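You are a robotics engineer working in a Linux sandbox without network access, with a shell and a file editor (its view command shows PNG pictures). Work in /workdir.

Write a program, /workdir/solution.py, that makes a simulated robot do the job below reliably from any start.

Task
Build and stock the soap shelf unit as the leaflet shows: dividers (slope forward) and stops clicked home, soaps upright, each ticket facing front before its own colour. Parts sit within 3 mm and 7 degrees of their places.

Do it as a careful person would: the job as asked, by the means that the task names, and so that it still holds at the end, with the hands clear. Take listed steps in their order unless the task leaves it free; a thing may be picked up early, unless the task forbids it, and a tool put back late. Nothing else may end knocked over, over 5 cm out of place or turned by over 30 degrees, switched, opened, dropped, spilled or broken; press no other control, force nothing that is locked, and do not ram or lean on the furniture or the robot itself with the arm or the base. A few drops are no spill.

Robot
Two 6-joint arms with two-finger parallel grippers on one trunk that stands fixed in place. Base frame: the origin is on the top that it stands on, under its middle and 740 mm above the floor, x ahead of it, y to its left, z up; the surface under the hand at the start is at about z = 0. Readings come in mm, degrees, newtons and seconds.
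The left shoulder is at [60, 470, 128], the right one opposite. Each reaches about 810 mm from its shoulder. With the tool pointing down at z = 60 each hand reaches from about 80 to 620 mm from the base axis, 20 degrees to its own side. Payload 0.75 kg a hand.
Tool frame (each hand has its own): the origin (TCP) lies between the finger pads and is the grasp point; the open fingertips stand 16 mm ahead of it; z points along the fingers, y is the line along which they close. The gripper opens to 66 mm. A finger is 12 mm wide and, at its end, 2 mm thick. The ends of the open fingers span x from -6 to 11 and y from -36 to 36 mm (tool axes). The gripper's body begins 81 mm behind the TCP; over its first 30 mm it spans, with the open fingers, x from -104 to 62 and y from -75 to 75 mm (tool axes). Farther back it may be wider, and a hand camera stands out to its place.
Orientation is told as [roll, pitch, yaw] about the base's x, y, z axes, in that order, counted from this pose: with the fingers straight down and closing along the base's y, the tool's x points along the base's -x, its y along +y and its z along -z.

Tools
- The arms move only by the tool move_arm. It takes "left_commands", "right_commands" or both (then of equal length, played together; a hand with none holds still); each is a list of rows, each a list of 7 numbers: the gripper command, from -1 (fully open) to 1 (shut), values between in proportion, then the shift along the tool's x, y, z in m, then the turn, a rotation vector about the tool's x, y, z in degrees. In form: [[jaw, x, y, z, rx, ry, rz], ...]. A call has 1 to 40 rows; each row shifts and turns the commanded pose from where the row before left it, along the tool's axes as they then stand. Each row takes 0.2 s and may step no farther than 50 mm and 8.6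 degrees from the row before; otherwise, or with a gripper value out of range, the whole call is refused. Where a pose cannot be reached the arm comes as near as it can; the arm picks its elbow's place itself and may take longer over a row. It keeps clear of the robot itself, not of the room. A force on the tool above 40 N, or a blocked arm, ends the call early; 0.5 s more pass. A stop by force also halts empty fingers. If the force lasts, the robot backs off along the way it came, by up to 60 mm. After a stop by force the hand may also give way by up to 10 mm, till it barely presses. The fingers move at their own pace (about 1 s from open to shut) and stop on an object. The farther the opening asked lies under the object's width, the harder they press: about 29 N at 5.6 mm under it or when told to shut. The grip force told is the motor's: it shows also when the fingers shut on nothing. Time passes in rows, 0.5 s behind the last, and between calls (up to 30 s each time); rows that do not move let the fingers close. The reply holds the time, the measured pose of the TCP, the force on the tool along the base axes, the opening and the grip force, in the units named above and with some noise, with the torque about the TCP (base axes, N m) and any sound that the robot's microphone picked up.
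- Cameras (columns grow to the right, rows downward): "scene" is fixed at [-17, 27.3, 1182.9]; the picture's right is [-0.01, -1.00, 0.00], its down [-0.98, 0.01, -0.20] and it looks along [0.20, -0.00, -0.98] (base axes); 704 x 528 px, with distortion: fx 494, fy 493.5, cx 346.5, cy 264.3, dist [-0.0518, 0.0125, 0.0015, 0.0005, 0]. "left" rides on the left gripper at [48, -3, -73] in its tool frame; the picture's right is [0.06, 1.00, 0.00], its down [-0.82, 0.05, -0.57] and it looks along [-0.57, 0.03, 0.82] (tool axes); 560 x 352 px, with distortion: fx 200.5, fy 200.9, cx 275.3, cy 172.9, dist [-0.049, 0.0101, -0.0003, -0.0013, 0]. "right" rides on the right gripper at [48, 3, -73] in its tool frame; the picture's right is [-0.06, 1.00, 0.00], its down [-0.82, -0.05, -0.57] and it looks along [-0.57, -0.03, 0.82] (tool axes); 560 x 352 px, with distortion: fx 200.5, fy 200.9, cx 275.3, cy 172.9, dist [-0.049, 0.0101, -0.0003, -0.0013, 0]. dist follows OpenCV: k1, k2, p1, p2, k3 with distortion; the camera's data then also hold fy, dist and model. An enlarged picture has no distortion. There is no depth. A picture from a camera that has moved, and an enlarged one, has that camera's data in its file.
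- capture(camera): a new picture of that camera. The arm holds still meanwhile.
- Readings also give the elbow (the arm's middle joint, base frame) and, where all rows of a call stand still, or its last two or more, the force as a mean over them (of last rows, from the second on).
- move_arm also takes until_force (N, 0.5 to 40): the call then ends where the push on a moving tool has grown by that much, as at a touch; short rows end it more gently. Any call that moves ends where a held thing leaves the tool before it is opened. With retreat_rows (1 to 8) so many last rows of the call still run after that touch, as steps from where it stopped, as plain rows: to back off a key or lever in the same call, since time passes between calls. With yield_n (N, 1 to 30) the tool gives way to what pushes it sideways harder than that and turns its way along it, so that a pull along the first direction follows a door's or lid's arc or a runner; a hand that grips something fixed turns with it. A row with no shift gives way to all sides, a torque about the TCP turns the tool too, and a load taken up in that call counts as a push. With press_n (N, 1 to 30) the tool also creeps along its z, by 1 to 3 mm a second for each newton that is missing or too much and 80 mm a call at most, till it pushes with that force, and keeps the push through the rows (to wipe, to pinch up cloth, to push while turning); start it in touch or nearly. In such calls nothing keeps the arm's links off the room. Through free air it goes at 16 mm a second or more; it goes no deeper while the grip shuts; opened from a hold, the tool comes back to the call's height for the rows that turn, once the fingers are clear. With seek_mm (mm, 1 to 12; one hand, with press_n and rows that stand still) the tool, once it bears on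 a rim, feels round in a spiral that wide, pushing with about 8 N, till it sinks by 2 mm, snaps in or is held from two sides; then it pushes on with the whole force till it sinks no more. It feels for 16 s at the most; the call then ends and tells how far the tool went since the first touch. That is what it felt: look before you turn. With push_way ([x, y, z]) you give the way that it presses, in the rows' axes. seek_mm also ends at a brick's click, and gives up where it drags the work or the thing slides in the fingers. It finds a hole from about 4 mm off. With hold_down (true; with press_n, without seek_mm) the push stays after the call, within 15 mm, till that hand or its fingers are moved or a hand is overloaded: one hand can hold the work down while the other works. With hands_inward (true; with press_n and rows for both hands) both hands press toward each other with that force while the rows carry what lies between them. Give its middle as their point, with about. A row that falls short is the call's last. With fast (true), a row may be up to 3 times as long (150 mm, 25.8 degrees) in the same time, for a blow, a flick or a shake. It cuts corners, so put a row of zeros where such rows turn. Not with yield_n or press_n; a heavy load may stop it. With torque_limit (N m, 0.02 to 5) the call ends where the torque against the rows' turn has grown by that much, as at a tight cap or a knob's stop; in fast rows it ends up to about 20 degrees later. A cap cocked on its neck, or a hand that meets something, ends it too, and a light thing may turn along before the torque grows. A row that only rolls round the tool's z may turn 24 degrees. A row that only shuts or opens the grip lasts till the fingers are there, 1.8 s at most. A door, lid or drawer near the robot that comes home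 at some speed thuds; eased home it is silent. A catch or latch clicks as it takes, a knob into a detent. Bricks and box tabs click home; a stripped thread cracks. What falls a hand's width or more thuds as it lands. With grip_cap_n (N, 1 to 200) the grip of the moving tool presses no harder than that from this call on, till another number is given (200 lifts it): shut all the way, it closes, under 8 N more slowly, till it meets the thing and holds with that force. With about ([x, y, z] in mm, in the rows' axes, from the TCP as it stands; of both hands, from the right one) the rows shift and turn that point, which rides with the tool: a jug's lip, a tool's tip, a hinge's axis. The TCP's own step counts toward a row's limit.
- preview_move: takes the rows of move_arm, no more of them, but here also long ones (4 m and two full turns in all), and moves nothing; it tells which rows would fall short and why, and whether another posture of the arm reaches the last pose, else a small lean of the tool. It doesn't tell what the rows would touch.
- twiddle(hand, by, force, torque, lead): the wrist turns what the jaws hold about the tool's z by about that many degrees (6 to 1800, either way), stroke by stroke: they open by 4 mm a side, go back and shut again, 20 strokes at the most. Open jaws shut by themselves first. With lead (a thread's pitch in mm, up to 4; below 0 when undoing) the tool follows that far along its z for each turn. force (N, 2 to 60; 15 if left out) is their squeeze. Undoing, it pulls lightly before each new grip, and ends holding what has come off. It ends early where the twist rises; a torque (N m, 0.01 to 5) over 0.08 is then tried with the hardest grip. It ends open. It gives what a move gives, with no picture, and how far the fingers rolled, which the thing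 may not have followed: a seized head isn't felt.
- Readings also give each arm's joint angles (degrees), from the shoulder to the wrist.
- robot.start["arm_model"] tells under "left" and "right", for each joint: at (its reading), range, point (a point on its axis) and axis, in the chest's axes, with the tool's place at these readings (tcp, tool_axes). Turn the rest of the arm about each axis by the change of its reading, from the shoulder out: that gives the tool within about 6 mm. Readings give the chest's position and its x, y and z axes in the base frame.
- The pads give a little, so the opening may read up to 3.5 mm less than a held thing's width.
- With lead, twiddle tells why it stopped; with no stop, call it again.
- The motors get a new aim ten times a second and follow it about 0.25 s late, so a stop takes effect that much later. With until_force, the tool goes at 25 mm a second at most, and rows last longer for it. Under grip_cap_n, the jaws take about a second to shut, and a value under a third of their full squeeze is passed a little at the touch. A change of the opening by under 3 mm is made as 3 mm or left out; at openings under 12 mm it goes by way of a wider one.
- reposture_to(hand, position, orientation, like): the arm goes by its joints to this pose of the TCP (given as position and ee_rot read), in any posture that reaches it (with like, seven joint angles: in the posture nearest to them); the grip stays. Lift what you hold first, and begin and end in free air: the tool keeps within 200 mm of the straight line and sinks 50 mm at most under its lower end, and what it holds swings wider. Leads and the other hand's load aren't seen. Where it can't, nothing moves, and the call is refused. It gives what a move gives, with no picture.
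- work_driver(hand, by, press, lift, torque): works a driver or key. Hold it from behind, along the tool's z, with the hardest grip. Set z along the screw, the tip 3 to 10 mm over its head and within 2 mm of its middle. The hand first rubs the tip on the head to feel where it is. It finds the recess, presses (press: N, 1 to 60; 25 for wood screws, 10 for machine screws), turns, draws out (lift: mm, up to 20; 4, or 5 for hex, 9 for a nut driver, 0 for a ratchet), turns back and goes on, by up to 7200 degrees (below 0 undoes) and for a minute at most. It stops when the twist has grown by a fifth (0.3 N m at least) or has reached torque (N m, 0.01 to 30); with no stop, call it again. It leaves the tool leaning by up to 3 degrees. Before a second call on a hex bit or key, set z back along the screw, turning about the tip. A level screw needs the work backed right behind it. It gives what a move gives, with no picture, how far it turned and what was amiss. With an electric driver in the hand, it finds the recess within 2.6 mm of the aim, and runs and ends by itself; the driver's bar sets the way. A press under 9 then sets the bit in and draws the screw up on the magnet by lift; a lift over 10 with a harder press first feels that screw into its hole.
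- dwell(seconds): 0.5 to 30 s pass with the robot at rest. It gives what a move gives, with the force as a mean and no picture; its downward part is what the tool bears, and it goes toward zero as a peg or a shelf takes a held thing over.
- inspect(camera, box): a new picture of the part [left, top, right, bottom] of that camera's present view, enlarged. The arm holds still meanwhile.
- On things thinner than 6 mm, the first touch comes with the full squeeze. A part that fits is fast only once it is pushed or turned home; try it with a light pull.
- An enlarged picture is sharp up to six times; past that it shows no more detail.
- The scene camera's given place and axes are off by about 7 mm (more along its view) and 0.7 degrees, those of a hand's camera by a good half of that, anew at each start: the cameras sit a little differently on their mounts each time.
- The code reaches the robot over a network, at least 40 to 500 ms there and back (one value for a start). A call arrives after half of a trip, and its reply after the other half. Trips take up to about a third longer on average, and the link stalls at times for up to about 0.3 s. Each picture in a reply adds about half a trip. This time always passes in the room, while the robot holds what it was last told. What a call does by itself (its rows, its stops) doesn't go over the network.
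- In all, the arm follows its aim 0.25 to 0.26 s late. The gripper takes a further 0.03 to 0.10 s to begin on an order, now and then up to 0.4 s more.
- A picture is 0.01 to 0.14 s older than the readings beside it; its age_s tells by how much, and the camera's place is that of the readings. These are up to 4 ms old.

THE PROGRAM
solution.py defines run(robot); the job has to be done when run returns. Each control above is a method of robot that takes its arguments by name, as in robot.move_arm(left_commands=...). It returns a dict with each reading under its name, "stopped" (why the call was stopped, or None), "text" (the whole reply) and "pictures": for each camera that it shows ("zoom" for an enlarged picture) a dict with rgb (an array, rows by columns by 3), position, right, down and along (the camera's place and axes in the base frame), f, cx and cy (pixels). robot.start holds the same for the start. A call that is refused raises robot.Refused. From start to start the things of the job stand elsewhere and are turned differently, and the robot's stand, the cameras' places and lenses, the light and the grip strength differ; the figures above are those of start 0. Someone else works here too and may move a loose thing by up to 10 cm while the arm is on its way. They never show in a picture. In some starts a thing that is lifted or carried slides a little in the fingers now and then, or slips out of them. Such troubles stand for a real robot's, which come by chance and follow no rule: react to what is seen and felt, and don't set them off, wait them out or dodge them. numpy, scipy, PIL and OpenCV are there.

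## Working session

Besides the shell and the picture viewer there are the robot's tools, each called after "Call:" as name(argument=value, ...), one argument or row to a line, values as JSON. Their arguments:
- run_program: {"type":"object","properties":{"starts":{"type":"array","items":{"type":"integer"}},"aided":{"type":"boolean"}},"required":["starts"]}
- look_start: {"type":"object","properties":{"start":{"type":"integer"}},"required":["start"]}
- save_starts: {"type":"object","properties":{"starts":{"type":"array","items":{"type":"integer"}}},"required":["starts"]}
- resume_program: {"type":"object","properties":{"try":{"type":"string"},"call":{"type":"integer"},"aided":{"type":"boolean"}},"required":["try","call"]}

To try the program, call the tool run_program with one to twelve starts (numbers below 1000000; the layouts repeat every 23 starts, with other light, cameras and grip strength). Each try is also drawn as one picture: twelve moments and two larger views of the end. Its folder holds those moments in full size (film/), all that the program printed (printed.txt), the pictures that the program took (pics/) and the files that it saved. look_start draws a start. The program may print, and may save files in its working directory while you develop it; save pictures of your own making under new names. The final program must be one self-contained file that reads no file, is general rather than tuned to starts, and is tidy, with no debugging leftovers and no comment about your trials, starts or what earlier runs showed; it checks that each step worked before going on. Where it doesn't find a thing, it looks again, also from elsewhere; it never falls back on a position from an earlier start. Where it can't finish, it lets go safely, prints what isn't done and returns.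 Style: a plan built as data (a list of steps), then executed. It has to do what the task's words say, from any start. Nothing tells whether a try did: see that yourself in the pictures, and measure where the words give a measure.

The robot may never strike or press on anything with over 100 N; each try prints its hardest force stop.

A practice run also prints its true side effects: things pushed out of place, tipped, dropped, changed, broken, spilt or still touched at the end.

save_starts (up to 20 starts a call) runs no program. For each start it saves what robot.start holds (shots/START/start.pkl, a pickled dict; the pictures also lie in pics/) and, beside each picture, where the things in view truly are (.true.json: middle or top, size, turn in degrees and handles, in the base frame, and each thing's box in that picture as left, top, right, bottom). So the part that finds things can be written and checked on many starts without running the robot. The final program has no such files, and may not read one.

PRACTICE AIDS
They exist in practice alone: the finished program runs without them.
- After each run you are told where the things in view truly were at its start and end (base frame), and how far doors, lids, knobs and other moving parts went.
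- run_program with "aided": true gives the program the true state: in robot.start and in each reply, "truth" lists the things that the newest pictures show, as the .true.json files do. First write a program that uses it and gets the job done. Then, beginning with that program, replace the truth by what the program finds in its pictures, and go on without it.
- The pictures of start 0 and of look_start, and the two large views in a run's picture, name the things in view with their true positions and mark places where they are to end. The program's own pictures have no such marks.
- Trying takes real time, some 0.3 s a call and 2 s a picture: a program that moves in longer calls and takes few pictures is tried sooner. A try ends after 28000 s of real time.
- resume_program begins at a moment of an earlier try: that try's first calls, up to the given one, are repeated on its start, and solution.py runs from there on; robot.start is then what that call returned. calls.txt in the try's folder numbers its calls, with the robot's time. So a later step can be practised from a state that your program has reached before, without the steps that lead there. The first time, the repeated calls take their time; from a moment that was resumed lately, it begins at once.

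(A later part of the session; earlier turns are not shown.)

```bash
cd /workdir && for d in runs/022_* runs/024_* runs/025_*; do echo -n "$d  seatFalse $(grep -c 'seat False' $d/log.txt) seatTrue $(grep -c 'seat True' $d/log.txt)  "; tail -1 $d/log.txt; done; sed -n '/STEP back stop of the orange/,/STEP END back stop of the green/p' runs/025_start46/log.txt | cut -c1-200
```

```text
runs/022_start23  seatFalse 1 seatTrue 21   674  1074 END real 1278 cpu 76
runs/022_start26  seatFalse 0 seatTrue 22   643   893 END real 1114 cpu 86
runs/022_start27  seatFalse 0 seatTrue 23   656   901 END real 1072 cpu 81
runs/022_start28  seatFalse 0 seatTrue 21   678   949 END real 1137 cpu 83
runs/022_start29  seatFalse 0 seatTrue 24   684   980 END real 1165 cpu 77
runs/022_start31  seatFalse 0 seatTrue 24   721  1025 END real 1225 cpu 81
runs/022_start32  seatFalse 0 seatTrue 23   679  1058 END real 1255 cpu 71
runs/022_start33  seatFalse 3 seatTrue 23   788  1074 END real 1289 cpu 85
runs/022_start34  seatFalse 0 seatTrue 23   699   958 END real 1167 cpu 71
runs/022_start35  seatFalse 1 seatTrue 24   719  1097 END real 1287 cpu 91
runs/022_start36  seatFalse 3 seatTrue 23   709  1168 END real 1343 cpu 80
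runs/022_start38  seatFalse 2 seatTrue 23   701   950 END real 1154 cpu 73
runs/024_start37  seatFalse 0 seatTrue 24   703  1172 END real 1234 cpu 77
runs/024_start39  seatFalse 1 seatTrue 23   702  1220 END real 1306 cpu 84
runs/024_start40  seatFalse 2 seatTrue 23   666  1049 END real 1125 cpu 78
runs/024_start46  seatFalse 72 seatTrue 5  2083  2113 END real 3082 cpu 149
runs/024_start47  seatFalse 0 seatTrue 21   576   790 END real 921 cpu 73
runs/024_start48  seatFalse 0 seatTrue 25   715  1093 END real 1175 cpu 79
runs/024_start49  seatFalse 0 seatTrue 23   703  1086 END real 1223 cpu 81
runs/024_start50  seatFalse 0 seatTrue 23   670   986 END real 1087 cpu 74
runs/024_start51  seatFalse 0 seatTrue 23   671  1067 END real 1198 cpu 80
runs/024_start52  seatFalse 0 seatTrue 23   657  1084 END real 1171 cpu 90
runs/024_start53  seatFalse 1 seatTrue 24   718   997 END real 1133 cpu 80
runs/024_start54  seatFalse 0 seatTrue 25   716  1148 END real 1240 cpu 78
runs/025_start3  seatFalse 7 seatTrue 21   701  1459 END real 1684 cpu 76
runs/025_start46  seatFalse 10 seatTrue 22   795  1242 END real 1551 cpu 89
runs/025_start51  seatFalse 10 seatTrue 22   766  1364 END real 1627 cpu 87
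 262   449 STEP back stop of the orange lane
 263   449 soaps [('g', 376, -374, 25), ('g', 260, -368, -2), ('p', 409, -186, 174), ('p', 175, -404, 23), ('o', 288, -461, 89), ('o', 398, -501, 147)]
 263   449 HOP right rack [ 80. -64.] -> base [ 33.2 -64. ] 4/14/-0 yaw 90 0.14
 264   454   travel [ 1.7 -0.5 -0.2 -0.2  0.   0. ]
 265   454   fit right rack [-0.7 -0.3 -0.2  0.1  0.   0. ] 790 0.89
 266   456   go [0.4 1.3 3.8 0.4 0.  0. ]
 267   456   fit right rack [ 0.   0.  -0.1  0.   0.   0. ] 806 0.96
 269   459   settle 2 [ 0.7  1.4  5.1  0.7 -0.2 -0.1] -> [ 0.2 -0.2  2.8 -0.1  0.1  0. ]
 270   460   go [-0.2 -1.2 -2.4 -0.2  0.1  0. ]
 271   460   fit right rack [-0.1  0.3 -0.1  0.1  0.   0. ] 834 0.97
 272   462   settle 1 [ 0.2 -1.8 -1.8  0.  -0.1  0. ] -> [ 0.2  0.2 -1.8  0.3  0.   0. ]
 275   465   jaw 0 2.90 31.10 [-0.3 -0.1  0.   0.1 -0.1  0.1]
 276   466   go [ 0.2 -0.1  2.3  0.1 -0.1 -0.1]
 276   466   held [ 0.   0.8 -1.9  0.4  0.   0. ]
 277   472   travel [-0.6  0.4 -0.2  0.   0.1 -0.2]
 278   472   fit right base [ 0.1 -0.2  0.3  0.   0.   0. ] 723 0.60
 281   478   fit left base [ 0.3 -0.1 -0.2  0.  -0.1  0.1] 822 0.54
 281   478    side back stop [ 0.2 -3.8 -0.7 -0.8 -0.1  0.1] 87 0.93 0.81 
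 281   478    side back stop [  0.2 -13.8   0.8 -12.3  -0.1   0. ] 87 0.94 0.83 
 281   478    side back stop [ 0.2  6.2 -0.2 10.8 -0.1  0.1] 86 0.92 0.79 
 281   478   ACROSS back stop [ 0.2 -3.8 -0.7 -0.8 -0.1  0.1] 87 0.93 0.81 from [-118.  201.  127.] 
 283   487   go [ 0.  -0.4 -1.9 -0.3  0.   0.1]
 284   487   fit right base [ 0.2  0.   0.3 -0.1 -0.1 -0.1] 621 0.62
 284   487   settle 0 [ 0.5 -0.7 -1.2 -0.2 -0.2  0.1] -> [ 0.5 -0.7 -1.2 -0.2 -0.2  0.1]
 285   489   go [-0.9 -0.4 -4.9 -0.3  0.1  0.2]
 286   490   push 5 [0.  0.3 0.  0.  0.  0. ] [ 0.4 -0.9 11.3]
 287   491   seat False (0, 0) 7.26
 288   492   go [ 0.3 -0.4  1.7  0.   0.   0.2]
 289   494   go [ 0.1 -1.1  1.8 -0.1  0.   0. ]
 290   494   fit right base [-0.3  0.   0.1 -0.1 -0.1  0. ] 765 0.62
 293   501   fit left base [ 0.2  0.1 -0.3  0.  -0.1  0. ] 837 0.55
 293   501    side back stop [0.2 4.2 6.1 1.5 0.  0.2] 91 0.91 0.77 
 293   501    side back stop [ 0.2 -4.5  6.5 -9.9  0.   0.2] 90 0.92 0.78 
 293   501    side back stop [ 0.3 11.1  6.2  9.5 -0.1  0.1] 64 0.61 0.59 
 293   501   ACROSS back stop [0.2 4.2 6.1 1.5 0.  0.2] 91 0.91 0.77 from [-119.  200.  128.] 
 295   510   go [ 0.4 -0.9 -0.6 -0.1  0.   0.1]
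 296   510   fit right base [ 0.2 -0.1  0.3 -0.1 -0.1 -0.1] 602 0.61
 297   511   settle 1 [ 1.2 -1.5 -0.1  0.1 -0.1  0.1] -> [ 1.   0.7 -0.1  0.5  0.1  0. ]
 298   513   go [-0.8 -1.3 -3.2  0.   0.1 -0.2]
 299   514   push 5 [ 0.  -0.1  0.1  0.   0.   0. ] [-1.4 -0.6 11.3]
 300   514   seat False (0, 0) 5.78
 301   516   go [ 0.   0.1  1.3  0.1 -0.1  0. ]
 302   518   go [ 0.7 -0.6  1.1  0.  -0.2 -0.2]
 303   518   fit right base [-0.2 -0.2  0.2 -0.1 -0.1  0. ] 717 0.61
 306   524   fit left base [ 0.2 -0.4  0.2  0.  -0.1  0. ] 1213 0.72
 306   524    side back stop [0.  0.6 0.5 0.4 0.  0.2] 91 0.91 0.75 
 306   524    side back stop [  0.   -8.1   1.  -11.1   0.1   0.2] 88 0.89 0.75 
 306   524    side back stop [ 0.3  7.7  0.5  9.7 -0.2  0.1] 90 0.87 0.76 
 306   524   ACROSS back stop [0.  0.6 0.5 0.4 0.  0.2] 91 0.91 0.75 from [-144.  244.  143.] 
 308   533   go [ 0.1 -0.5 -1.   0.   0.   0.2]
 309   533   fit right base [ 0.2  0.   0.5  0.  -0.1  0. ] 618 0.63
 309   533   settle 0 [ 0.8 -0.9 -0.7  0.1 -0.1  0.1] -> [ 0.8 -0.9 -0.7  0.1 -0.1  0.1]
 310   535   go [-1.2  0.2 -3.3  0.1  0.2  0.1]
 311   536   push 5 [ 0.   0.   0.   0.  -0.1 -0.1] [ 1.7  2.2 13.5]
 312   537   seat False (0, 2) 6.15
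 313   538   go [0.1 0.4 0.8 0.1 0.  0.1]
 314   540   go [ 0.6  0.2  0.8  0.  -0.1 -0.1]
 315   540   fit right base [ 0.   0.   0.2 -0.1 -0.1  0. ] 712 0.60
 318   546   fit left base [ 0.  -0.2  0.2  0.  -0.1  0.1] 1212 0.72
 318   546    side back stop [ 0.3 -1.6 -1.4 -1.7 -0.2  0.1] 94 0.93 0.79 
 318   546    side back stop [ -0.2  -8.6   0.1 -10.9   0.2   0.1] 86 0.89 0.74 
 318   546    side back stop [ 0.3  7.4 -0.5  9.8 -0.3  0.1] 93 0.92 0.79 
 318   546   ACROSS back stop [ 0.3 -1.6 -1.4 -1.7 -0.2  0.1] 94 0.93 0.79 from [-143.  244.  143.] 
 320   556   go [-0.3 -0.7  0.  -0.1  0.2  0.1]
 321   556   fit right base [ 0.   0.  -0.2  0.  -0.1  0.1] 736 0.63
 321   556   settle 0 [ 0.  -0.8  0.3  0.1  0.1  0.2] -> [ 0.  -0.8  0.3  0.1  0.1  0.2]
 322   557   go [-1.3 -1.7 -2.5 -0.4  0.2  0.2]
 323   558   push 5 [-0.2  0.   0.2  0.1  0.  -0.1] [ 0.3  1.1 13.5]
 324   560   !! None snap []
 324   560   push 12 [-0.5  0.3  0.7  0.  -0.2  0. ] [ 4.8  5.9 20.3]
 325   560   seat True (0, -2) 4.21
 326   562   jaw 13 12.90 0.10 [-0.5  0.4 -0.1 -0.2 -0.1 -0.1]
 327   563   go [ 0.6 -0.1  0.5 -0.1  0.2  0. ]
 327   563   put [0. 0. 0. 0. 0. 0.]
 327   563 STEP END back stop of the orange lane
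 327   563 STEP back stop of the pink lane
 329   563   part soap [ 1.7 -4.2 -0.4  0.   0.  12.5] 27 0.10 0.21 true-believed [-8.2 -0.3  0. ] yaw 115.0 tilt 0
 329   563   part soap [ 0.2  0.5 -3.9 -2.2  0.   0. ] 22 0.03 0.03 true-believed [-12.5   0.8  28.5] yaw 115.0 tilt 0
 329   563   part soap [ 1.5 -0.1 19.4  0.   3.4  0. ] 100 0.15 0.17 true-believed [-20.4   8.4  15. ] yaw 115.0 tilt 0
 329   563 soaps [('g', 376, -374, 25), ('g', 260, -368, -2), ('p', 409, -186, 174), ('p', 175, -404, 23), ('o', 288, -461, 89), ('o', 398, -501, 147)]
 329   563 HOP right rack [80.  0.] -> base [33.2  0. ] 4/14/10 yaw 90 0.96
 330   569   travel [ 1.4  0.  -0.2 -0.2  0.1 -0.4]
 331   569   fit right rack [-0.2 -0.1 -0.2  0.  -0.1  0. ] 508 0.90
 332   571   go [-0.4 -0.2 -0.6 -0.2  0.1  0. ]
 333   571   fit right rack [ 0.3  0.1 -0.2  0.  -0.1  0. ] 487 0.87
 333   571   settle 0 [ 0.1 -0.5 -0.1 -0.2  0.   0.1] -> [ 0.1 -0.5 -0.1 -0.2  0.   0.1]
 334   573   go [-0.6 -0.2 -0.3 -0.1  0.2  0. ]
 335   573   fit right rack [0.2 0.1 0.1 0.  0.  0. ] 478 0.89
 335   573   settle 0 [-0.1 -0.8  0.3 -0.1  0.   0. ] -> [-0.1 -0.8  0.3 -0.1  0.   0. ]
 338   576   jaw 0 2.90 31.10 [-0.4 -0.3 -0.2  0.2 -0.1  0. ]
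 339   578   go [ 0.6  0.   2.9  0.2 -0.2 -0.2]
 339   578   held [ 0.  -0.6 -0.4 -0.2  0.   0. ]
 340   583   travel [-1.2 -0.9 -0.5 -0.2  0.  -0.1]
 341   583   fit right base [ 0.1 -0.1  0.  -0.1 -0.1  0. ] 790 0.63
 344   588   fit left base [-0.1  0.5  0.6  0.  -0.1  0. ] 1198 0.65
 344   588    side back stop [ 0.2  0.3  1.2  0.1 -0.1  0.1] 59 0.59 0.56 
 344   588    side back stop [ 0.1 -1.4  2.3 -0.6  0.   0. ] 25 0.26 0.36 
 344   588    side back stop [-0.3  7.   0.6  8.7  0.2 -0.2] 67 0.67 0.54 
 344   588   ACROSS back stop [ 0.2  0.3  1.2  0.1 -0.1  0.1] 59 0.59 0.56 from [114. 204. 128.] 
 346   596   go [-1.1 -1.1 -0.7 -0.1  0.4  0. ]
 347   596   fit right base [ 0.   0.   0.1  0.  -0.1  0. ] 559 0.60
 348   597   settle 1 [-0.9 -1.5 -0.6  0.   0.2 -0.1] -> [ 0.5  0.7 -0.7  0.3 -0.1 -0.1]
 349   599   go [-0.8 -0.7  0.1  0.2 -0.3 -0.2]
 350   600   push 5 [ 0.  -0.2  0.3  0.  -0.1  0.1] [-2.6 -3.4  8.7]
 351   601   push 12 [ 0.1  0.   0.2 -0.1  0.   0.1] [ 0.   1.4 16.3]
 352   602   !! None snap []
 352   602   push 18 [ 0.3  0.7  0.8 -0.2  0.1  0.1] [-2.  -1.9 17.1]
 353   603   seat True (0, 0) 1.21
 354   604   jaw 13 12.90 0.00 [-0.3  0.  -0.1  0.  -0.1  0. ]
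 355   606   go [ 0.1 -1.1  1.9  0.1 -0.2 -0.4]
 355   606   put [0. 0. 0. 0. 0. 0.]
 355   606 STEP END back stop of the pink lane
 355   606 STEP back stop of the green lane
 357   606   part soap [-9.1 -0.8  0.   0.   0.  25. ] 93 0.69 0.67 true-believed [-7.6 -2.4  0. ] yaw 115.0 tilt 0
 357   606   part soap [  0.3 -28.7  -6.6 -25.2   0.    0. ] 22 0.03 0.04 true-believed [-13.7  -4.   28.5] yaw 115.0 tilt 0
 357   606   part soap [ 7.4 -0.2 -0.7  0.  -4.9  0. ] 71 0.30 0.15 true-believed [-23.3  10.   15. ] yaw 115.0 tilt 0
 357   606 soaps [('g', 260, -368, -2), ('p', 409, -186, 174), ('p', 175, -404, 23), ('o', 288, -461, 89), ('o', 398, -501, 147), ('g', 379, -373, 25)]
 357   606 HOP right rack [80. 64.] -> base [33.2 64. ] 4/14/24 yaw 90 3.86
 358   612   travel [ 1.5  1.1  3.1  0.1 -0.3 -0.3]
 359   612   fit right rack [ 0.1  0.  -0.6  0.  -0.1  0.1] 361 0.93
 360   614   go [ 0.2  0.2 -3.7 -0.2 -0.2 -0.1]
 361   614   fit right rack [ 0.2 -0.1 -0.1  0.  -0.1  0. ] 363 0.93
 363   616   settle 2 [ 0.7 -0.8 -3.  -0.1 -0.3 -0.1] -> [-0.3  0.2  2.   0.1  0.   0. ]
 364   618   go [-0.2  0.1  2.2  0.1  0.   0. ]
 365   618   fit right rack [ 0.1 -0.2  0.1 -0.1 -0.1  0. ] 395 0.97
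 367   620   settle 2 [ 0.2 -0.6  2.9  0.1 -0.2 -0.1] -> [-0.5 -0.1 -0.2  0.1  0.   0. ]
 370   623   jaw 0 2.90 31.40 [-0.8 -0.2 -0.2  0.1 -0.3 -0.1]
 371   624   go [ 0.4  1.7  7.3  0.5 -0.1 -0.3]
 371   624   held [ 0.   0.2 -0.2  0.1  0.   0. ]
 372   630   travel [-0.9 -0.7  0.7  0.   0.3 -0.2]
 373   630   fit right base [ 0.  -0.3  0.2 -0.1 -0.1 -0.2] 520 0.71
 376   636   fit left base [-0.3 -0.4  0.1  0.  -0.1  0. ] 1738 0.81
 376   636    side back stop [-0.3 -1.9 -0.6  0.4  0.2  0. ] 74 0.75 0.74 true-believed [10.  -3.1 -2.4] yaw -90.0 tilt 0
 376   636    side back stop [  0.2 -12.3   0.3 -12.1  -0.1   0.1] 72 0.76 0.73 true-believed [10.  -3.1 -2.4] yaw -90.0 tilt 0
 376   636    side back stop [ 0.2  6.3 -1.   9.5 -0.1  0. ] 64 0.61 0.62 true-believed [10.  -3.1 -2.4] yaw -90.0 tilt 0
 376   636   ACROSS back stop [-0.3 -1.9 -0.6  0.4  0.2  0. ] 74 0.75 0.74 from [-152.  177.  128.] true-believed [10.2 -1.  -1.8] yaw -90.0 tilt 0
 378   644   go [ 0.5 -1.1  0.   0.1 -0.1 -0.3]
 379   644   fit right base [ 0.2 -0.1  0.1 -0.2 -0.1 -0.1] 536 0.67
 380   646   settle 1 [ 0.7 -1.8  0.3  0.  -0.2 -0.2] -> [-0.3  0.8  0.9  0.4  0.   0.1]
 381   647   go [-1.2 -0.6 -5.9 -0.2  0.   0.1]
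 382   648   push 5 [ 0.1  0.1  0.   0.  -0.1  0.1] [ 1.8  0.4 13.8]
 383   649   seat False (0, 0) 6.68
 384   650   go [-0.5  0.4  3.1  0.3 -0.4  0.2]
 385   652   go [ 0.1  1.2  3.7  0.2 -0.3  0.1]
 386   652   fit right base [ 0.1  0.   0.1 -0.1 -0.1  0. ] 515 0.70
 389   658   fit left base [ 0.  -0.4 -0.2  0.  -0.1  0. ] 1725 0.80
 389   658    side back stop [ 0.2  3.   5.5  0.2 -0.1  0.3] 99 0.93 0.81 true-believed [11.9  0.3  3.6] yaw -90.0 tilt 0
 389   658    side back stop [  0.2  -5.4   6.1 -11.2  -0.1   0.3] 100 0.95 0.85 true-believed [11.9  0.3  3.6] yaw -90.0 tilt 0
 389   658    side back stop [ 0.5 10.7  5.5  9.9 -0.3  0.3] 81 0.72 0.60 true-believed [11.9  0.3  3.6] yaw -90.0 tilt 0
 389   658   ACROSS back stop [ 0.2  3.   5.5  0.2 -0.1  0.3] 99 0.93 0.81 from [-154.  176.  131.] true-believed [11.7 -2.6 -1.9] yaw -90.0 tilt 0
 391   667   go [-1.2  0.5 -1.  -0.2 -0.1  0.3]
 392   667   fit right base [ 0.1 -0.1  0.  -0.1 -0.1  0. ] 566 0.63
 392   667   settle 0 [-0.7 -0.5 -0.7 -0.1 -0.1  0.4] -> [-0.7 -0.5 -0.7 -0.1 -0.1  0.4]
 393   669   go [-0.8 -1.8 -3.8 -0.2  0.  -0.1]
 394   670   push 5 [ 0.1 -0.1  0.1  0.  -0.1  0.1] [-0.9 -1.8 11.9]
 395   670   seat False (0, 0) 6.39
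 396   672   go [ 0.7 -0.6  2.4  0.1 -0.2 -0.1]
 397   674   go [ 0.6 -0.2  2.4  0.2 -0.3  0. ]
 398   674   fit right base [ 0.1  0.1  0.  -0.1 -0.1 -0.1] 525 0.67
 401   680   fit left base [ 0.  -0.5  0.  -0.1 -0.1  0. ] 1743 0.81
 401   680    side back stop [ 0.2 -0.2  0.4  0.2 -0.1  0.2] 96 0.94 0.83 true-believed [11.5 -2.9 -1.7] yaw -91.0 tilt 1
 401   680    side back stop [  0.2  -8.5   1.2 -11.4   0.    0.1] 95 0.93 0.82 true-believed [11.5 -2.9 -1.7] yaw -91.0 tilt 1
 401   680    side back stop [ 0.4  7.2  0.3  9.2 -0.3  0.3] 72 0.66 0.55 true-believed [11.5 -2.9 -1.7] yaw -91.0 tilt 1
 401   680   ACROSS back stop [ 0.2 -0.2  0.4  0.2 -0.1  0.2] 96 0.94 0.83 from [-152.  177.  129.] true-believed [11.4 -2.6 -2.1] yaw -91.0 tilt 1
 403   688   go [-0.4 -0.6 -1.5 -0.2  0.3  0. ]
 404   688   fit right base [ 0.  -0.1  0.2 -0.2 -0.1  0. ] 551 0.63
 406   690   settle 2 [ 0.  -1.4 -1.3 -0.1  0.2  0. ] -> [ 0.1  0.7 -0.9  0.2  0.3 -0.1]
 407   692   go [-2.5  0.  -9.2 -0.5  0.4  0.3]
 408   693   push 5 [ 1.9  1.1  3.5 -0.3  0.3  0.1] [1.6 4.2 4.2]
 409   694   seat False (0, 2) 7.61
 410   695   go [ 0.1 -0.1  2.2  0.2 -0.1  0.2]
 411   697   go [ 0.9  0.5  2.1  0.3 -0.2 -0.2]
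 412   697   fit right base [ 0.1  0.   0.1 -0.1 -0.2  0. ] 522 0.68
 415   703   fit left base [-0.2  0.6  1.   0.   0.   0. ] 1239 0.65
 415   703    side back stop [ 0.2 -1.  -0.5  1.1 -0.1  0. ] 66 0.69 0.59 true-believed [12.  -2.4 -1.9] yaw -90.0 tilt 1
 415   703    side back stop [ 0.  -9.2  0.3 -9.6  0.   0. ] 57 0.58 0.49 true-believed [12.  -2.4 -1.9] yaw -90.0 tilt 1
 415   703    side back stop [-0.1  6.1 -0.9  9.9  0.  -0.2] 84 0.91 0.72 true-believed [12.  -2.4 -1.9] yaw -90.0 tilt 1
 415   703   ACROSS back stop [-0.2 -2.7 -1.3 -2.1  0.1 -0.2] 84 0.91 0.72 from [149. 180. 132.] true-believed [12.1 -0.8 -0.6] yaw -90.0 tilt 1
 417   710   go [-1.  -0.1 -2.1 -0.1  0.4  0.1]
 418   710   fit right base [ 0.1 -0.2  0.  -0.1  0.   0. ] 595 0.68
 418   710   settle 0 [-0.7 -0.6 -1.9  0.   0.4  0.1] -> [-0.7 -0.6 -1.9  0.   0.4  0.1]
 419   713   go [-0.5 -1.3 -2.8 -0.3  0.2  0.1]
 420   714   push 5 [ 0.1 -0.1  0.  -0.1 -0.1  0.1] [ 0.4 -0.7  9.4]
 421   715   push 12 [ 0.2  0.3  0.1 -0.2  0.   0. ] [-0.1 -1.1 15.8]
 422   716   !! None snap []
 422   716   push 18 [ 0.1  0.1  1.  -0.1  0.   0. ] [ 1.3  0.9 16.5]
 423   716   seat True (0, -2) 4.10
 424   718   jaw 13 12.90 0.10 [ 0.1  0.4 -0.2 -0.1  0.1  0. ]
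 425   720   go [ 0.2 -0.4  1.6  0.2 -0.3 -0.3]
 425   720   put [0. 0. 0. 0. 0. 0.]
 425   720 STEP END back stop of the green lane
```

```bash
cd /workdir && cat src/h_room.py
```

```text
# ---------------------------------------------------------------- what stands where

@dataclass(eq=False)
class Part:
    """A part with its holder (a fixture, a hand or the table) and its frame in the holder's."""
    shape: Shape
    holder: str
    pose: np.ndarray
    home: bool = False

    @property
    def upright(self):
        return self.pose[2, 2] > 0.9

    def is_near(self, pose):
        """Whether a frame in the holder's has its middle about where the part's is, and rests in the same way."""
        middles = apply(self.pose, self.shape.middle) - apply(pose, self.shape.middle)
        return np.linalg.norm(middles) < 12 and abs(self.pose[2, :3] @ pose[2, :3]) > 0.9


FIXTURES = {"base": BASE, "rack": RACK}
HOLDERS = ("base", "rack", "table")
HERE = np.eye(4)
BACKDROP = (block((-900, 900), (-900, 900), (300, 350), "table", edges=False), HERE)


def racked_parts():
    rows = [(DIVIDER, x, 0.0) for x in RACK_DIVIDER_XS]
    rows += [(shape, x, y) for shape, x in ((FRONT_STOP, RACK_FRONT_STOP_X), (BACK_STOP, RACK_BACK_STOP_X)) for y in LANES]
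    rows += [(TICKETS[colour], 0.0, y) for colour, y in zip(("orange", "green", "pink"), LANES)]
    return [Part(shape, "rack", flat(x, y, 0, RACK_FLOOR)) for shape, x, y in rows]


def keep_outs(base, rack):
    """Room left to the other kit beside the rack, the leaflet behind the base, the camera's pole and the arms' feet."""
    def space(xs, ys, zs):
        return block(xs, ys, zs, "table", spacing=1e3)

    foot = max(190.0, apply(inverse(base) @ rack, RACK.corners)[:, 0].max() + 15)
    leaflet = wedge("table", (90, (foot + 54, foot + 250), (-230, 230)), (260, (foot + 156, foot + 250), (-230, 230)), spacing=1e3)
    return [(space((-50, 330), (112, 250), (0, 94)), rack), (space((-50, 330), (138, 700), (0, 122)), rack), (leaflet, base),
            (space((-25, 25), (-25, 25), (0, 1200)), HERE), (space((-45, 45), (-45, 45), (0, 25)), HERE)] + [
            (space((-100, 115), (y - 55, y + 55), (0, 160)), HERE) for y in (-470, 470)]


class Room:
    """The robot's picture of the bench, kept up to date from its cameras."""

    def __init__(self, robot):
        self.robot = robot
        self.survey = Survey(robot.start)
        self.arms = {side: Arm(robot, self.survey, side) for side in SIDES}
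        self.parts = racked_parts()
        self.surroundings = []

    def partner(self, arm):
        return next(other for other in self.arms.values() if other is not arm)

    def frame_of(self, holder):
        if holder in self.arms:
            return self.arms[holder].tool
        return self.survey.fixture(holder) if holder in FIXTURES else HERE

    def pose_of(self, part):
        return self.frame_of(part.holder) @ part.pose

    def occupant(self, holder, pose):
        return next((part for part in self.parts if part.holder == holder and distance(part.pose, pose) < 12), None)

    def spares(self, shape):
        """The parts of a shape that stand somewhere and are not yet home."""
        return [part for part in self.parts if part.shape is shape and part.holder in HOLDERS and not part.home]

    def lose(self, part):
        """Forget where a part is."""
        if part.holder in self.arms:
            self.arms[part.holder].load = None
        self.parts.remove(part)

    def bodies_on(self, holder, without=None):
        """A holder's own body and its parts, in the holder's frame."""
        own = [(FIXTURES[holder], HERE)] if holder in FIXTURES else []
        return own + [body for part in self.parts if part.holder == holder and part is not without
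                      for body in placed(part.shape, part.pose)]

    def bodies(self, holders=HOLDERS, without=None):
        return [body for holder in holders if holder in self.survey.fixtures or holder not in FIXTURES
                for body in moved(self.frame_of(holder), self.bodies_on(holder, without))]

    def obstacles(self, without=None):
        return Obstacles([(TABLE, HERE)] + self.bodies(without=without) + self.surroundings)

    def hand_screens(self, camera, without=None):
        """A hand's fingers and what they hold, and the other arm unless it is parked, in that hand's camera."""
        if camera not in self.arms:
            return []
        arm = self.arms[camera]
        bodies = fingers(arm.width) + self.bodies_on(camera, without)
        if not (other := self.partner(arm)).parked:
            bodies += moved(inverse(arm.tool), other.bodies(other.q) + self.bodies([other.side], without))
        return moved(inverse(self.survey.mount(camera)), bodies)

    def capture(self, camera):
        picture = Picture(self.robot.capture(camera=camera)["pictures"][camera])
        if camera in self.arms:
            self.arms[camera].q = self.survey.stance(camera, picture)[0]
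        return picture

    def zoom(self, camera, picture, points, margin=6):
        """An enlarged picture of the points (camera's frame) of a wide one."""
        pixels = picture.project(points)
        low = np.clip(pixels.min(0) - margin, 0, picture.size - 24)
        high = np.clip(pixels.max(0) + margin, low + 24, picture.size)
        return Picture(self.robot.inspect(camera=camera, box=[int(v) for v in (*low, *high)])["pictures"]["zoom"])

    def zoom_on(self, camera, wide, solid, pose, margin):
        return self.zoom(camera, wide, apply(inverse(self.survey.camera(camera, wide)) @ pose, solid.corners), margin)

    def fit_fixture(self, camera, picture, name, near=None):
        """Fit a fixture with its parts, beginning where it is expected or at a frame in the room."""
        guess, doubt = self.survey.predict(camera, picture, name)
        others = self.bodies([holder for holder in HOLDERS if holder != name])
        scenery = [(TABLE, HERE)] + moved(inverse(self.frame_of(name)), others)
        start = None if near is None else inverse(self.survey.camera(camera, picture)) @ near
        return fit_edges(picture, guess, 4 * doubt, self.bodies_on(name), scenery, self.hand_screens(camera),
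                         reaches_for(picture, guess, doubt), start)

    def fit_part(self, camera, picture, part, doubt, pose=None):
        """Fit one part, expected at a frame in the room; the fit's frame is given in the room, too."""
        pose, view = self.pose_of(part) if pose is None else pose, self.survey.camera(camera, picture)
        scenery = moved(inverse(self.pose_of(part)), [(TABLE, HERE)] + self.bodies(without=part))
        guess = inverse(view) @ pose
        fit = fit_edges(picture, guess, doubt, placed(part.shape, HERE), scenery, self.hand_screens(camera, part))
        return replace(fit, pose=view @ fit.pose)

    def fit_resting(self, camera, picture, part, pose, shift, rise=1.2, lean=0.15):
        """Fit a part that may have shifted and turned on what it rests on, from a frame in the room."""
        level = inverse(pose) @ frame(apply(pose, part.shape.middle))
        return self.fit_part(camera, picture, part, carried(spread((shift, shift, rise), (lean, lean, shift)), level), pose)

    def agreement(self, camera, picture, part, pose):
        """How well a coloured part, at a frame in the room, accounts for its colour thereabouts (0 to 1)."""
        seen, colour = inverse(self.survey.camera(camera, picture)), part.shape.material
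        corners = picture.project(apply(seen @ pose, part.shape.solids[0].corners))
        margin = 0.2 * np.ptp(corners, axis=0).max()
        low, high = np.maximum(corners.min(0) - margin, 0), np.minimum(corners.max(0) + margin, picture.size - 1)
        pixels = np.stack(np.meshgrid(*np.linspace(low, high, 48).T), -1).reshape(-1, 2)
        rays, like = unit(picture.rays(pixels)), picture.sample(pixels, picture.likeness[colour])
        own, tones = cast(rays, placed(part.shape, seen @ pose))
        other, beyond = cast(rays, moved(seen, self.bodies(without=part)) + self.hand_screens(camera, part))
        inside = (own < other) & (tones // 2 == TONE_INDEX[colour] // 2)
        outside = ~inside & ((own < other) | ~np.isin(beyond // 2 * 2, [TONE_INDEX[name] for name in (colour, "wood", "unsure")]))
        due = np.maximum(like, 1 - 0.7 * picture.sample(pixels, picture.glare))
        return np.sum(like * inside) / (np.sum(due * inside + like * outside) + 20) * np.all(high > low)

    def shows(self, camera, picture, part, fit):
        """Whether a part's fit is good enough to say that it is there."""
        return fit.share > 0.4 and (part.shape.kind != "soap" or fit.share + self.agreement(camera, picture, part, fit.pose) > 1)

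    def sees_foot(self, side, picture):
        """Whether nothing hides the foot of the part in a hand from its camera."""
        part, seen = self.arms[side].load, inverse(self.survey.camera(side, picture))
        corners = part.shape.solids[0].corners
        foot = apply(inverse(self.survey.mount(side)) @ part.pose, corners[corners[:, 2] < 1])
        return np.all(cast(unit(foot), moved(seen, self.bodies()))[0] > np.linalg.norm(foot, axis=1))

    def fit_held(self, side, picture, held):
        """Fit the soap in a hand, with its frames given in the tool. It has slid only if that fits plainly better."""
        arm, mount = self.arms[side], self.survey.mount(side)
        part, view, up = arm.load, self.survey.camera(side, picture), arm.tool[2, :3]
        pinch = inverse(held) @ frame(PINCH, turn(1, math.degrees(math.atan2(up[0], up[2]))))
        scenery = moved(inverse(view @ inverse(mount) @ held), [(TABLE, HERE)] + self.bodies())

        def fit_within(guess, doubt):
            return fit_edges(picture, guess, carried(doubt, pinch), placed(part.shape, HERE), scenery, self.hand_screens(side, part))

        pose = fit_within(inverse(mount) @ held, spread((0.05, 0.7, 0.05), (0.3, 0.05, 0.6))).pose
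        kept, slid = (fit_within(pose, spread((1.5, 0.15, 4.0), (0.1, 2.5, 0.1)) * scale) for scale in (0.03, 1))
        fit = slid if slid.proof > max(kept.proof + 0.2, 0.55) else kept
        return replace(fit, pose=mount @ fit.pose)

    def fit_across(self, side, part, name, fixture):
        """Fit the plate in one hand from the other, against a fixture that the first hand sees at a frame.
        The fit's frame is given in the first hand's tool."""
        wide = self.capture(side)
        corners = [apply(self.frame_of(name), FIXTURES[name].corners), apply(self.pose_of(part), part.shape.solids[0].corners)]
        picture = self.zoom(side, wide, apply(inverse(self.survey.camera(side, wide)), np.vstack(corners)))
        ground = self.fit_fixture(side, picture, name)
        if ground.share < 0.33:
            return Fit(part.pose, np.zeros((6, 6)))
        self.survey.add(side, picture, name, ground)
        tool = self.survey.camera(side, picture) @ ground.pose @ inverse(fixture) @ self.frame_of(part.holder)
        doubt = carried(spread((4, 0.3, 4), (0.2, 3, 0.3)), inverse(part.pose) @ frame(PINCH))
        fits = [self.fit_part(side, picture, part, doubt, tool @ swivelled(part.pose, angle)) for angle in (0, -12, 12)]
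        fit = max(fits, key=lambda fit: fit.proof + 0.1 * (fit is fits[0]))
        return replace(fit, pose=inverse(tool) @ fit.pose)

    def fit_fingers(self, side, wide):
        """Learn how the camera sits on the hand from the fingertips."""
        model, mount = fingers(self.arms[side].width, FINGER_SEEN), self.survey.mount(side)
        tips = np.concatenate([apply(pose, solid.corners[solid.corners[:, 2] > 0]) for solid, pose in model])
        picture = self.zoom(side, wide, apply(inverse(mount), tips), 40)
        guess, doubt = self.survey.predict(side, picture, "fingers")
        fits = [fit_edges(picture, guess, doubt, model, [BACKDROP], [], (24, 16, 10, 6, 4, 3, 2, 2), guess @ frame((x, y, 0)))
                for x, y in ((0, 0), (4, 0), (-4, 0), (0, 4), (0, -4))]
        fit = max(fits, key=lambda fit: fit.seen)
        if fit.share > 0.6:
            self.survey.add(side, picture, "fingers", fit)
        return fit

    def look(self, side, name):
        """The frame of a fixture (or the table) as this hand's camera sees it now, and the picture."""
        picture = self.capture(side)
        if name not in FIXTURES:
            return HERE, picture
        fit = self.fit_fixture(side, picture, name)
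        if fit.share < 0.33:
            raise Trouble(f"the {name} is not where it was")
        self.survey.add(side, picture, name, fit)
        return self.survey.camera(side, picture) @ fit.pose, picture

    def first_look(self, side):
        """Find the base in the picture of a hand camera that is still far off; its lanes look alike."""
        picture = self.capture(side)
        self.fit_fingers(side, picture)
        base = self.survey.fixture("base")
        _, match = find_base(picture, inverse(base) @ self.survey.camera(side, picture), Grid((-140, -180), (140, 180), 2),
                             np.arange(-12, 13, 2), 70, self.hand_screens(side))
        fits = [self.fit_fixture(side, picture, "base", base @ match @ flat(0, y)) for y in LANES]
        fit = max(fits, key=lambda fit: fit.share * fit.seen ** 0.25)
        if fit.share < 0.55:
            raise Trouble(f"the {side} hand's camera does not find the base")
        self.survey.add(side, picture, "base", fit)

    def confirm_fixture(self, camera, wide, name, pose=None):
        """Whether a closer look shows a fixture where it is thought to be, or else about at a new frame."""
        state = self.survey.state()
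        if pose is None:
            self.survey.loosen(name, 2.0, 0.5)
        else:
            self.survey.set_fixture(name, pose)
        picture = self.zoom_on(camera, wide, FIXTURES[name], self.frame_of(name), 14)
        fit = self.fit_fixture(camera, picture, name)
        if fit.share > 0.4:
            self.survey.add(camera, picture, name, fit)
        else:
            self.survey.restore(state)
        return fit.share > 0.4

    def find_fixture(self, camera, name):
        """Whether a new picture shows a fixture: where it was, where its pattern is, or not far from where it was."""
        wide, known = self.capture(camera), name in self.survey.fixtures
        view = self.survey.camera(camera, wide)
        if not (known and self.confirm_fixture(camera, wide, name)):
            _, pose = (find_base(wide, view, BENCH, np.arange(-20, 21, 2), screens=self.hand_screens(camera))
                       if name == "base" else find_rack(wide, view))
            if not any(self.confirm_fixture(camera, wide, name, each) for each in [pose] + known * [self.frame_of(name)]):
                return False
        if self.survey.fixtures == set(FIXTURES):
            self.surroundings = keep_outs(self.frame_of("base"), self.frame_of("rack"))
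        return True

    def open_table(self, camera, picture):
        """The pixels in which loose things can be on the table."""
        view, (width, height) = self.survey.camera(camera, picture), picture.size
        rays = picture.rays(np.dstack(np.meshgrid(np.arange(0.0, width, 4), np.arange(0.0, height, 4)))) @ view[:3, :3].T
        points = view[:3, 3] + rays * ((40 - view[2, 3]) / np.minimum(rays[..., 2:], -1e-3))
        free = (np.abs(points[..., 0] - 260) < 340) & (points[..., 1] > -680)
        free &= apply(inverse(self.frame_of("rack")), points)[..., 1] < 100
        free = cv2.resize(free.astype(np.float32), (width, height))
        for solid, pose in self.bodies((*FIXTURES, *SIDES)):
            if apply(inverse(view) @ pose, solid.corners)[:, 2].min() > 20:
                free *= 1 - filled(outline(picture, inverse(view) @ pose, solid), picture.size)
        return free

    def soap_among(self, camera, wide, shape, guesses):
        """The soap that a closer look shows at one of some frames, if any. One that stands is likelier."""
        picture, best = self.zoom_on(camera, wide, shape.solids[0], guesses[0], 50) if camera == "scene" else wide, (0.9, None)
        for guess in guesses:
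            part = Part(shape, "table", guess)
            fit = self.fit_resting(camera, picture, part, guess, 8, rise=3)
            part.pose = slid_on_level(guess, fit.pose, shape.middle)
            score = self.agreement(camera, picture, part, fit.pose) + fit.share / 2 + 0.05 * part.upright
            best = max(best, (score, part), key=lambda scored: scored[0])
        return best[1]

    def find_soaps(self, camera):
        """Bring the soaps on the table up to date from a new picture."""
        wide = self.capture(camera)
        view, free = self.survey.camera(camera, wide), self.open_table(camera, wide)
        for colour, shape in SOAPS.items():
            unseen, new = [part for part in self.parts if part.shape is shape and part.holder == "table"], []
            for guesses in soap_patches(wide, view, wide.likeness[colour] * free, shape):
                same = [part for part in unseen if any(map(part.is_near, guesses))]
                if same:
                    unseen.remove(same[0])
                else:
                    new.append(self.soap_among(camera, wide, shape, guesses))
            for part in filter(None, new):
                if sum(other.shape is shape for other in self.parts) >= 2 and unseen:
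                    self.parts.remove(unseen.pop(int(np.argmin([distance(part.pose, other.pose) for other in unseen]))))
                self.parts.append(part)
```

```bash
cd /workdir && cat src/d_fitting.py src/e_survey.py
```

```text
# ---------------------------------------------------------------- fitting shapes to a picture

@dataclass
class Edges:
    """Points on a model's edges that a picture should show; a contrast of zero means either way."""
    points: np.ndarray
    ways: np.ndarray
    lines: np.ndarray
    contrast: np.ndarray
    outline: np.ndarray


@dataclass
class Fit:
    """A model's frame in the camera, what the picture tells of it, and how many of its edge points were seen:
    their number, their share, and their share among those that would move if the frame were wrong."""
    pose: np.ndarray
    information: np.ndarray
    seen: int = 0
    share: float = 0.0
    proof: float = 0.0


def normals_of(picture, pose, points, ways):
    pixels = picture.project(apply(pose, points))
    along = unit(picture.project(apply(pose, points + 0.2 * ways)) - pixels)
    return pixels, np.stack([-along[:, 1], along[:, 0]], 1)


def visible_edges(picture, pose, model, scenery, screens):
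    """The model's edge points in view. Scenery (model's frame) and screens (camera's) only hide."""
    points = np.concatenate([apply(t, solid.points) for solid, t in model])
    ways = np.concatenate([solid.ways @ t[:3, :3].T for solid, t in model])
    lines = np.concatenate([solid.lines + 200 * i for i, (solid, _) in enumerate(model)])
    seen = apply(pose, points)
    pixels, normals = normals_of(picture, pose, points, ways)
    keep = (seen[:, 2] > 20) & picture.holds(pixels, 4) & (np.abs(np.sum(unit(seen) * (ways @ pose[:3, :3].T), 1)) < 0.97)
    points, ways, lines, seen, pixels, normals = (a[keep] for a in (points, ways, lines, seen, pixels, normals))
    bodies = moved(pose, model + scenery) + screens
    distance = np.linalg.norm(seen, axis=1)
    keep = cast(unit(seen), bodies)[0] > distance - 0.3
    points, ways, lines, seen, pixels, normals = (a[keep] for a in (points, ways, lines, seen, pixels, normals))
    side = normals * (0.25 * picture.focal[0] / seen[:, 2])[:, None]
    (one, ahead), (other, behind) = (cast(unit(picture.rays(pixels + s)), bodies) for s in (side, -side))
    outline = np.maximum(one, other) > np.minimum(one, other) + 4
    keep = (ahead != behind) & (np.maximum(ahead, behind) < TONE_INDEX["unsure"])
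    return Edges(points[keep], ways[keep], lines[keep], CONTRASTS[ahead, behind][keep], outline[keep])


def edge_responses(picture, pose, edges, reach):
    """For each point, how well the picture shows its edge at offsets along its normal."""
    pixels, normals = normals_of(picture, pose, edges.points, edges.ways)
    offsets = np.arange(-math.ceil(reach) - 1.5, math.ceil(reach) + 1.6, 0.5)
    spots = pixels[:, None] + normals[:, None] * offsets[:, None]
    along = np.stack([normals[:, 1], -normals[:, 0]], 1)[:, None]
    profile = sum(picture.sample(spots + k * along) for k in (-1, 0, 1)) / 3
    profile = (profile[:, :-2] + profile[:, 1:-1] + profile[:, 2:]) / 3
    ahead, behind = profile[:, 4:], profile[:, :-4]
    light = cv2.blur(profile[..., 0], (31, 1), borderType=cv2.BORDER_REPLICATE)
    rise = (ahead - behind) / (light[:, 2:-2, None] + 3)
    rise = np.where(edges.contrast.any(1)[:, None], np.einsum("noc,nc->no", rise, edges.contrast),
                    np.linalg.norm(rise, axis=2))
    return pixels, normals, offsets[3:-3], rise * picture.holds(spots[:, 3:-3], 1.5)


def edge_peaks(offsets, rise, reach):
    """Offset and strength of the best edge on each normal; near ones count for more."""
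    peak = (rise[:, 1:-1] >= rise[:, :-2]) & (rise[:, 1:-1] > rise[:, 2:])
    worth = np.sqrt(np.clip(rise[:, 1:-1], 0, 0.6)) * peak * np.exp(-0.5 * (offsets[1:-1] / reach) ** 2)
    best, row = worth.argmax(1), np.arange(len(rise))
    before, at, after = rise[row, best], rise[row, best + 1], rise[row, best + 2]
    fine = 0.25 * (before - after) / np.minimum(before - 2 * at + after, -1e-6)
    return offsets[best + 1] + np.clip(fine, -0.25, 0.25), np.where(worth[row, best] > 0, at, 0.0)


def edge_slopes(picture, pose, points, normals):
    """Pixels that each point moves along its normal per mm and degree of the model."""
    seen = apply(pose, points)
    pixels = picture.project(seen)
    slope = np.stack([np.sum((picture.project(seen + 0.01 * pose[:3, i]) - pixels) * normals, 1) for i in range(3)], 1) * 100
    return np.hstack([slope, np.radians(np.cross(points, slope))])


def line_shares(edges):
    """The points of one edge err together, so a long edge counts for less than its length."""
    return 1 / (1 + np.bincount(edges.lines)[edges.lines] / 4)


def search_edges(picture, pose, edges, doubt):
    """The frame, among those that the doubt allows along its three loosest ways, in which most edges are shown."""
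    if len(edges.points) < 6:
        return pose
    shares, root = line_shares(edges) * np.where(edges.outline, 1, 0.25), np.linalg.cholesky(doubt)
    slopes = edge_slopes(picture, pose, edges.points, normals_of(picture, pose, edges.points, edges.ways)[1])
    ways = root @ np.linalg.svd(slopes @ root * np.sqrt(shares)[:, None], full_matrices=False)[2][:3].T
    moves = slopes @ ways
    shares *= np.sqrt(np.linalg.norm(moves, axis=1))
    widest = 2.5 * np.abs(moves).max(0)
    counts = np.clip(widest / 1.2, 1, 13).astype(int)
    trials = np.stack(np.meshgrid(*(np.linspace(-2.5, 2.5, 2 * count + 1) for count in counts)), -1).reshape(-1, 3)
    _, _, offsets, rise = edge_responses(picture, pose, edges, min(widest.sum(), 90))
    worth = np.sqrt(np.clip(rise - 0.03, 0, 0.5)).astype(np.float32)
    worth = cv2.dilate(worth, np.ones((1, 2 * int((widest / counts).max() / 1.5) + 1))) * (shares / shares.sum())[:, None]
    scores = -0.004 * np.sum(trials ** 2, 1)
    for row, move in zip(worth, moves):
        scores += row.take(np.rint(2 * (trials @ move - offsets[0])).astype(int), mode="clip")
    return pose @ twist(ways @ trials[np.argmax(scores)])


def fit_edges(picture, guess, doubt, model, scenery=(), screens=(), reaches=(4, 3, 2, 1.5), start=None):
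    """Fit a model's frame in the camera to the picture; doubt is the covariance of the guess."""
    pose, prior = start, np.linalg.inv(doubt)
    if start is None:
        pose = search_edges(picture, guess, visible_edges(picture, guess, model, list(scenery), list(screens)), doubt)
        reaches = np.multiply(reaches, max(1.0, picture.focal[0] / np.linalg.norm(guess[:3, 3]) / 2.5))
    for round_, reach in enumerate(reaches):
        if round_ % 2 == 0:
            edges = visible_edges(picture, pose, model, list(scenery), list(screens))
        if len(edges.points) < 6:
            return Fit(guess, np.zeros((6, 6)))
        pixels, normals, offsets, rise = edge_responses(picture, pose, edges, reach)
        found, strength = edge_peaks(offsets, rise, reach)
        slopes = edge_slopes(picture, pose, edges.points, normals)
        blur = 0.25 + 0.1 * picture.focal[0] / apply(pose, edges.points)[:, 2]
        trust = np.clip((strength - 0.04) / 0.2, 0, 1) / blur ** 2 * line_shares(edges)
        off, step = untwist(inverse(guess) @ pose), np.zeros(6)
        for scale in (reach, reach, reach / 1.5, reach / 2, reach / 2):
            miss = found - slopes @ step
            weight = trust / (1 + (miss / (scale * np.maximum(blur / 0.5, 1))) ** 2) ** 2
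            information = slopes.T @ (slopes * weight[:, None])
            step = np.linalg.solve(information + prior, slopes.T @ (weight * found) - prior @ off)
        pose = pose @ twist(step)
        good = (np.abs(found - slopes @ step) < 2.5 * blur) & (strength > 0.08)
    plain = 0.2 + edges.contrast.any(1)
    telling = plain * line_shares(edges) * np.sqrt(np.sum(slopes @ doubt * slopes, 1))
    return Fit(pose, information, int(good.sum()), np.average(good, weights=plain), np.average(good, weights=telling))


def reaches_for(picture, guess, doubt):
    """How many pixels to search on each side of an edge, round by round."""
    reach = np.clip(3 * math.sqrt(np.trace(doubt[:3, :3])) * picture.focal[0] / np.linalg.norm(guess[:3, 3]), 4, 20)
    return (reach, reach, reach / 1.5, reach / 2, 3, 2, 1.5, 1.5) if reach > 5 else (4, 3, 2, 1.5)


def spread(shift, angle):
    """Covariance of a frame from the spreads of its three shifts and three turns."""
    return np.diag(np.r_[np.broadcast_to(shift, 3), np.broadcast_to(angle, 3)].astype(float) ** 2)


def adjoint(t):
    """Matrix that carries a small motion (mm, degrees) of frame t into the frame that t is given in."""
    r = t[:3, :3]
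    return np.block([[r, np.radians(np.cross(t[:3, 3], r.T).T)], [np.zeros((3, 3)), r]])


def carried(doubt, t):
    a = adjoint(t)
    return a @ doubt @ a.T
# ---------------------------------------------------------------- calibration of arms and cameras

SIDES = ("left", "right")


def tool_reading(reply, side):
    rotation = Rotation.from_euler("xyz", reply[side + "_ee_rot"], degrees=True).as_matrix()
    return frame(reply[side + "_position"], rotation @ DOWN)


def gravity_torques(shoulder, q):
    """Rough load on each joint from the arm's own weight, in N m."""
    tool, points, axes = chain(shoulder, q)
    masses = ((1, (points[1] + points[2]) / 2, 0.8), (2, 0.6 * points[2] + 0.4 * points[3], 0.8),
              (5, points[4] + 70 * tool[:3, 2], 1.0))
    torques = np.zeros(6)
    for last, centre, kilograms in masses:
        lever = (centre - points) / 1000
        torques[:last + 1] += (9.81 * kilograms * (axes[:, 1] * lever[:, 0] - axes[:, 0] * lever[:, 1]))[:last + 1]
    return torques


class Survey:
    """Joint offsets, camera mounts and fixture frames, estimated together from all fits so far."""

    ARM_SPREAD = [1.5, 1.5, 1.5, 4, 3, 3] + [1e-3, 0.1, 0.15, 0.3, 0.3, 1e-3] + [3, 3, 4, 0.4, 0.4, 0.4]
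    UNMODELLED = spread(0.3, 0.1)
    FIRST = {"left": 0, "right": 18, "scene": 36, "base": 42, "rack": 45}

    def __init__(self, start):
        chest = np.array(start["chest position"], float)
        self.shoulders = {side: chest + start["arm_model"][side]["point"][1] for side in SIDES}
        self.mounts = {side: inverse(tool_reading(start, side)) @ Picture(start["pictures"][side]).pose for side in SIDES}
        self.doubt = np.diag(np.square(2 * self.ARM_SPREAD + [6, 6, 9, 0.6, 0.6, 0.6] + 6 * [1]))
        self.values = np.zeros(len(self.doubt))
        self.fixtures = set()
        self.fold()

    def fold(self):
        """Let the estimate as it stands replace the sightings behind it."""
        self.anchor, self.firmness, self.sightings = self.values.copy(), np.linalg.inv(self.doubt), []

    def loosen(self, name, shift, angle):
        """Allow for a fixture having moved."""
        own = self.FIRST[name] + np.arange(3)
        self.doubt[own, own] += np.square([shift, shift, angle])
        self.fold()

    def set_fixture(self, name, pose):
        self.fixtures.add(name)
        self.values[self.FIRST[name]:][:3] = pose[0, 3], pose[1, 3], yaw_of(pose)
        self.loosen(name, 25.0, 4.0)

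    def state(self):
        return self.values.copy(), self.doubt.copy(), set(self.fixtures)

    def restore(self, state):
        self.values, self.doubt, self.fixtures = state
        self.fold()

    def fixture(self, name):
        return flat(*self.values[self.FIRST[name]:][:3])

    def true_joints(self, side, q):
        own = self.values[self.FIRST[side]:]
        return q + own[:6] + own[6:12] * gravity_torques(self.shoulders[side], q)

    def tool(self, side, q):
        """Where the tool truly is when the joints read q."""
        return chain(self.shoulders[side], self.true_joints(side, q))[0]

    def joints(self, side, tool):
        """The joint readings at which the tool truly is at this frame."""
        true = joints_for(self.shoulders[side], tool)
        return 2 * true - self.true_joints(side, true)

    def mount(self, side):
        first = self.FIRST[side]
        return self.mounts[side] @ twist(self.values[first + 12:first + 18])

    def stance(self, camera, picture):
        """What the readings say of a picture's camera: its frame, or its arm's joints and their loads."""
        if camera == "scene":
            return picture.pose
        q = joints_for(self.shoulders[camera], picture.pose @ inverse(self.mounts[camera]))
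        return q, gravity_torques(self.shoulders[camera], q)

    def viewpoint(self, camera, stance):
        """A camera's true frame, and how each estimated value moves it."""
        first, slopes = self.FIRST[camera], np.zeros((6, len(self.values)))
        if camera == "scene":
            pose = stance @ twist(self.values[first:first + 6])
            slopes[:, first:first + 6] = adjoint(pose)
            return pose, slopes
        q, load = stance
        own = self.values[first:]
        tool, points, axes = chain(self.shoulders[camera], q + own[:6] + own[6:12] * load)
        pose = tool @ self.mount(camera)
        screws = np.vstack([np.radians(np.cross(points, axes)).T, axes.T])
        slopes[:, first:first + 18] = np.hstack([screws, screws * load, adjoint(pose)])
        return pose, slopes

    def camera(self, camera, picture):
        return self.viewpoint(camera, self.stance(camera, picture))[0]

    def expected(self, camera, stance, name):
        """The frame of a fixture (or of the fingers) in the camera, and its slopes."""
        if name == "fingers":
            first, slopes = self.FIRST[camera], np.zeros((6, len(self.values)))
            slopes[:, first + 12:first + 18] = -adjoint(self.mount(camera))
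            return inverse(self.mount(camera)), slopes
        pose, slopes = self.viewpoint(camera, stance)
        standing, first = self.fixture(name), self.FIRST[name]
        slopes = -adjoint(inverse(standing)) @ slopes
        slopes[:2, first:first + 2], slopes[5, first + 2] = standing[:2, :2].T, 1
        return inverse(pose) @ standing, slopes

    def predict(self, camera, picture, name):
        """The frame in the camera at which to look for a fixture (or the fingers), and its doubt."""
        pose, slopes = self.expected(camera, self.stance(camera, picture), name)
        return pose, slopes @ self.doubt @ slopes.T + self.UNMODELLED

    def add(self, camera, picture, name, fit):
        if len(self.sightings) >= 20:
            self.fold()
        floor = spread(0.15, 0.2) if name == "fingers" else self.UNMODELLED
        weight = np.linalg.solve(np.eye(6) + fit.information @ floor / 2, fit.information / 2)
        self.sightings.append((camera, self.stance(camera, picture), name, inverse(fit.pose), weight))
        self.solve(robust=False)
        self.solve(robust=True)

    def solve(self, robust):
        matrix, pull = self.firmness.copy(), self.firmness @ (self.anchor - self.values)
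        for camera, stance, name, seen, weight in self.sightings:
            pose, slopes = self.expected(camera, stance, name)
            miss = untwist(seen @ pose)
            if robust:
                weight = weight / (1 + miss @ weight @ miss / 30)
            matrix += slopes.T @ weight @ slopes
            pull -= slopes.T @ weight @ miss
        self.doubt = np.linalg.inv(matrix)
        self.values = self.values + self.doubt @ pull
```

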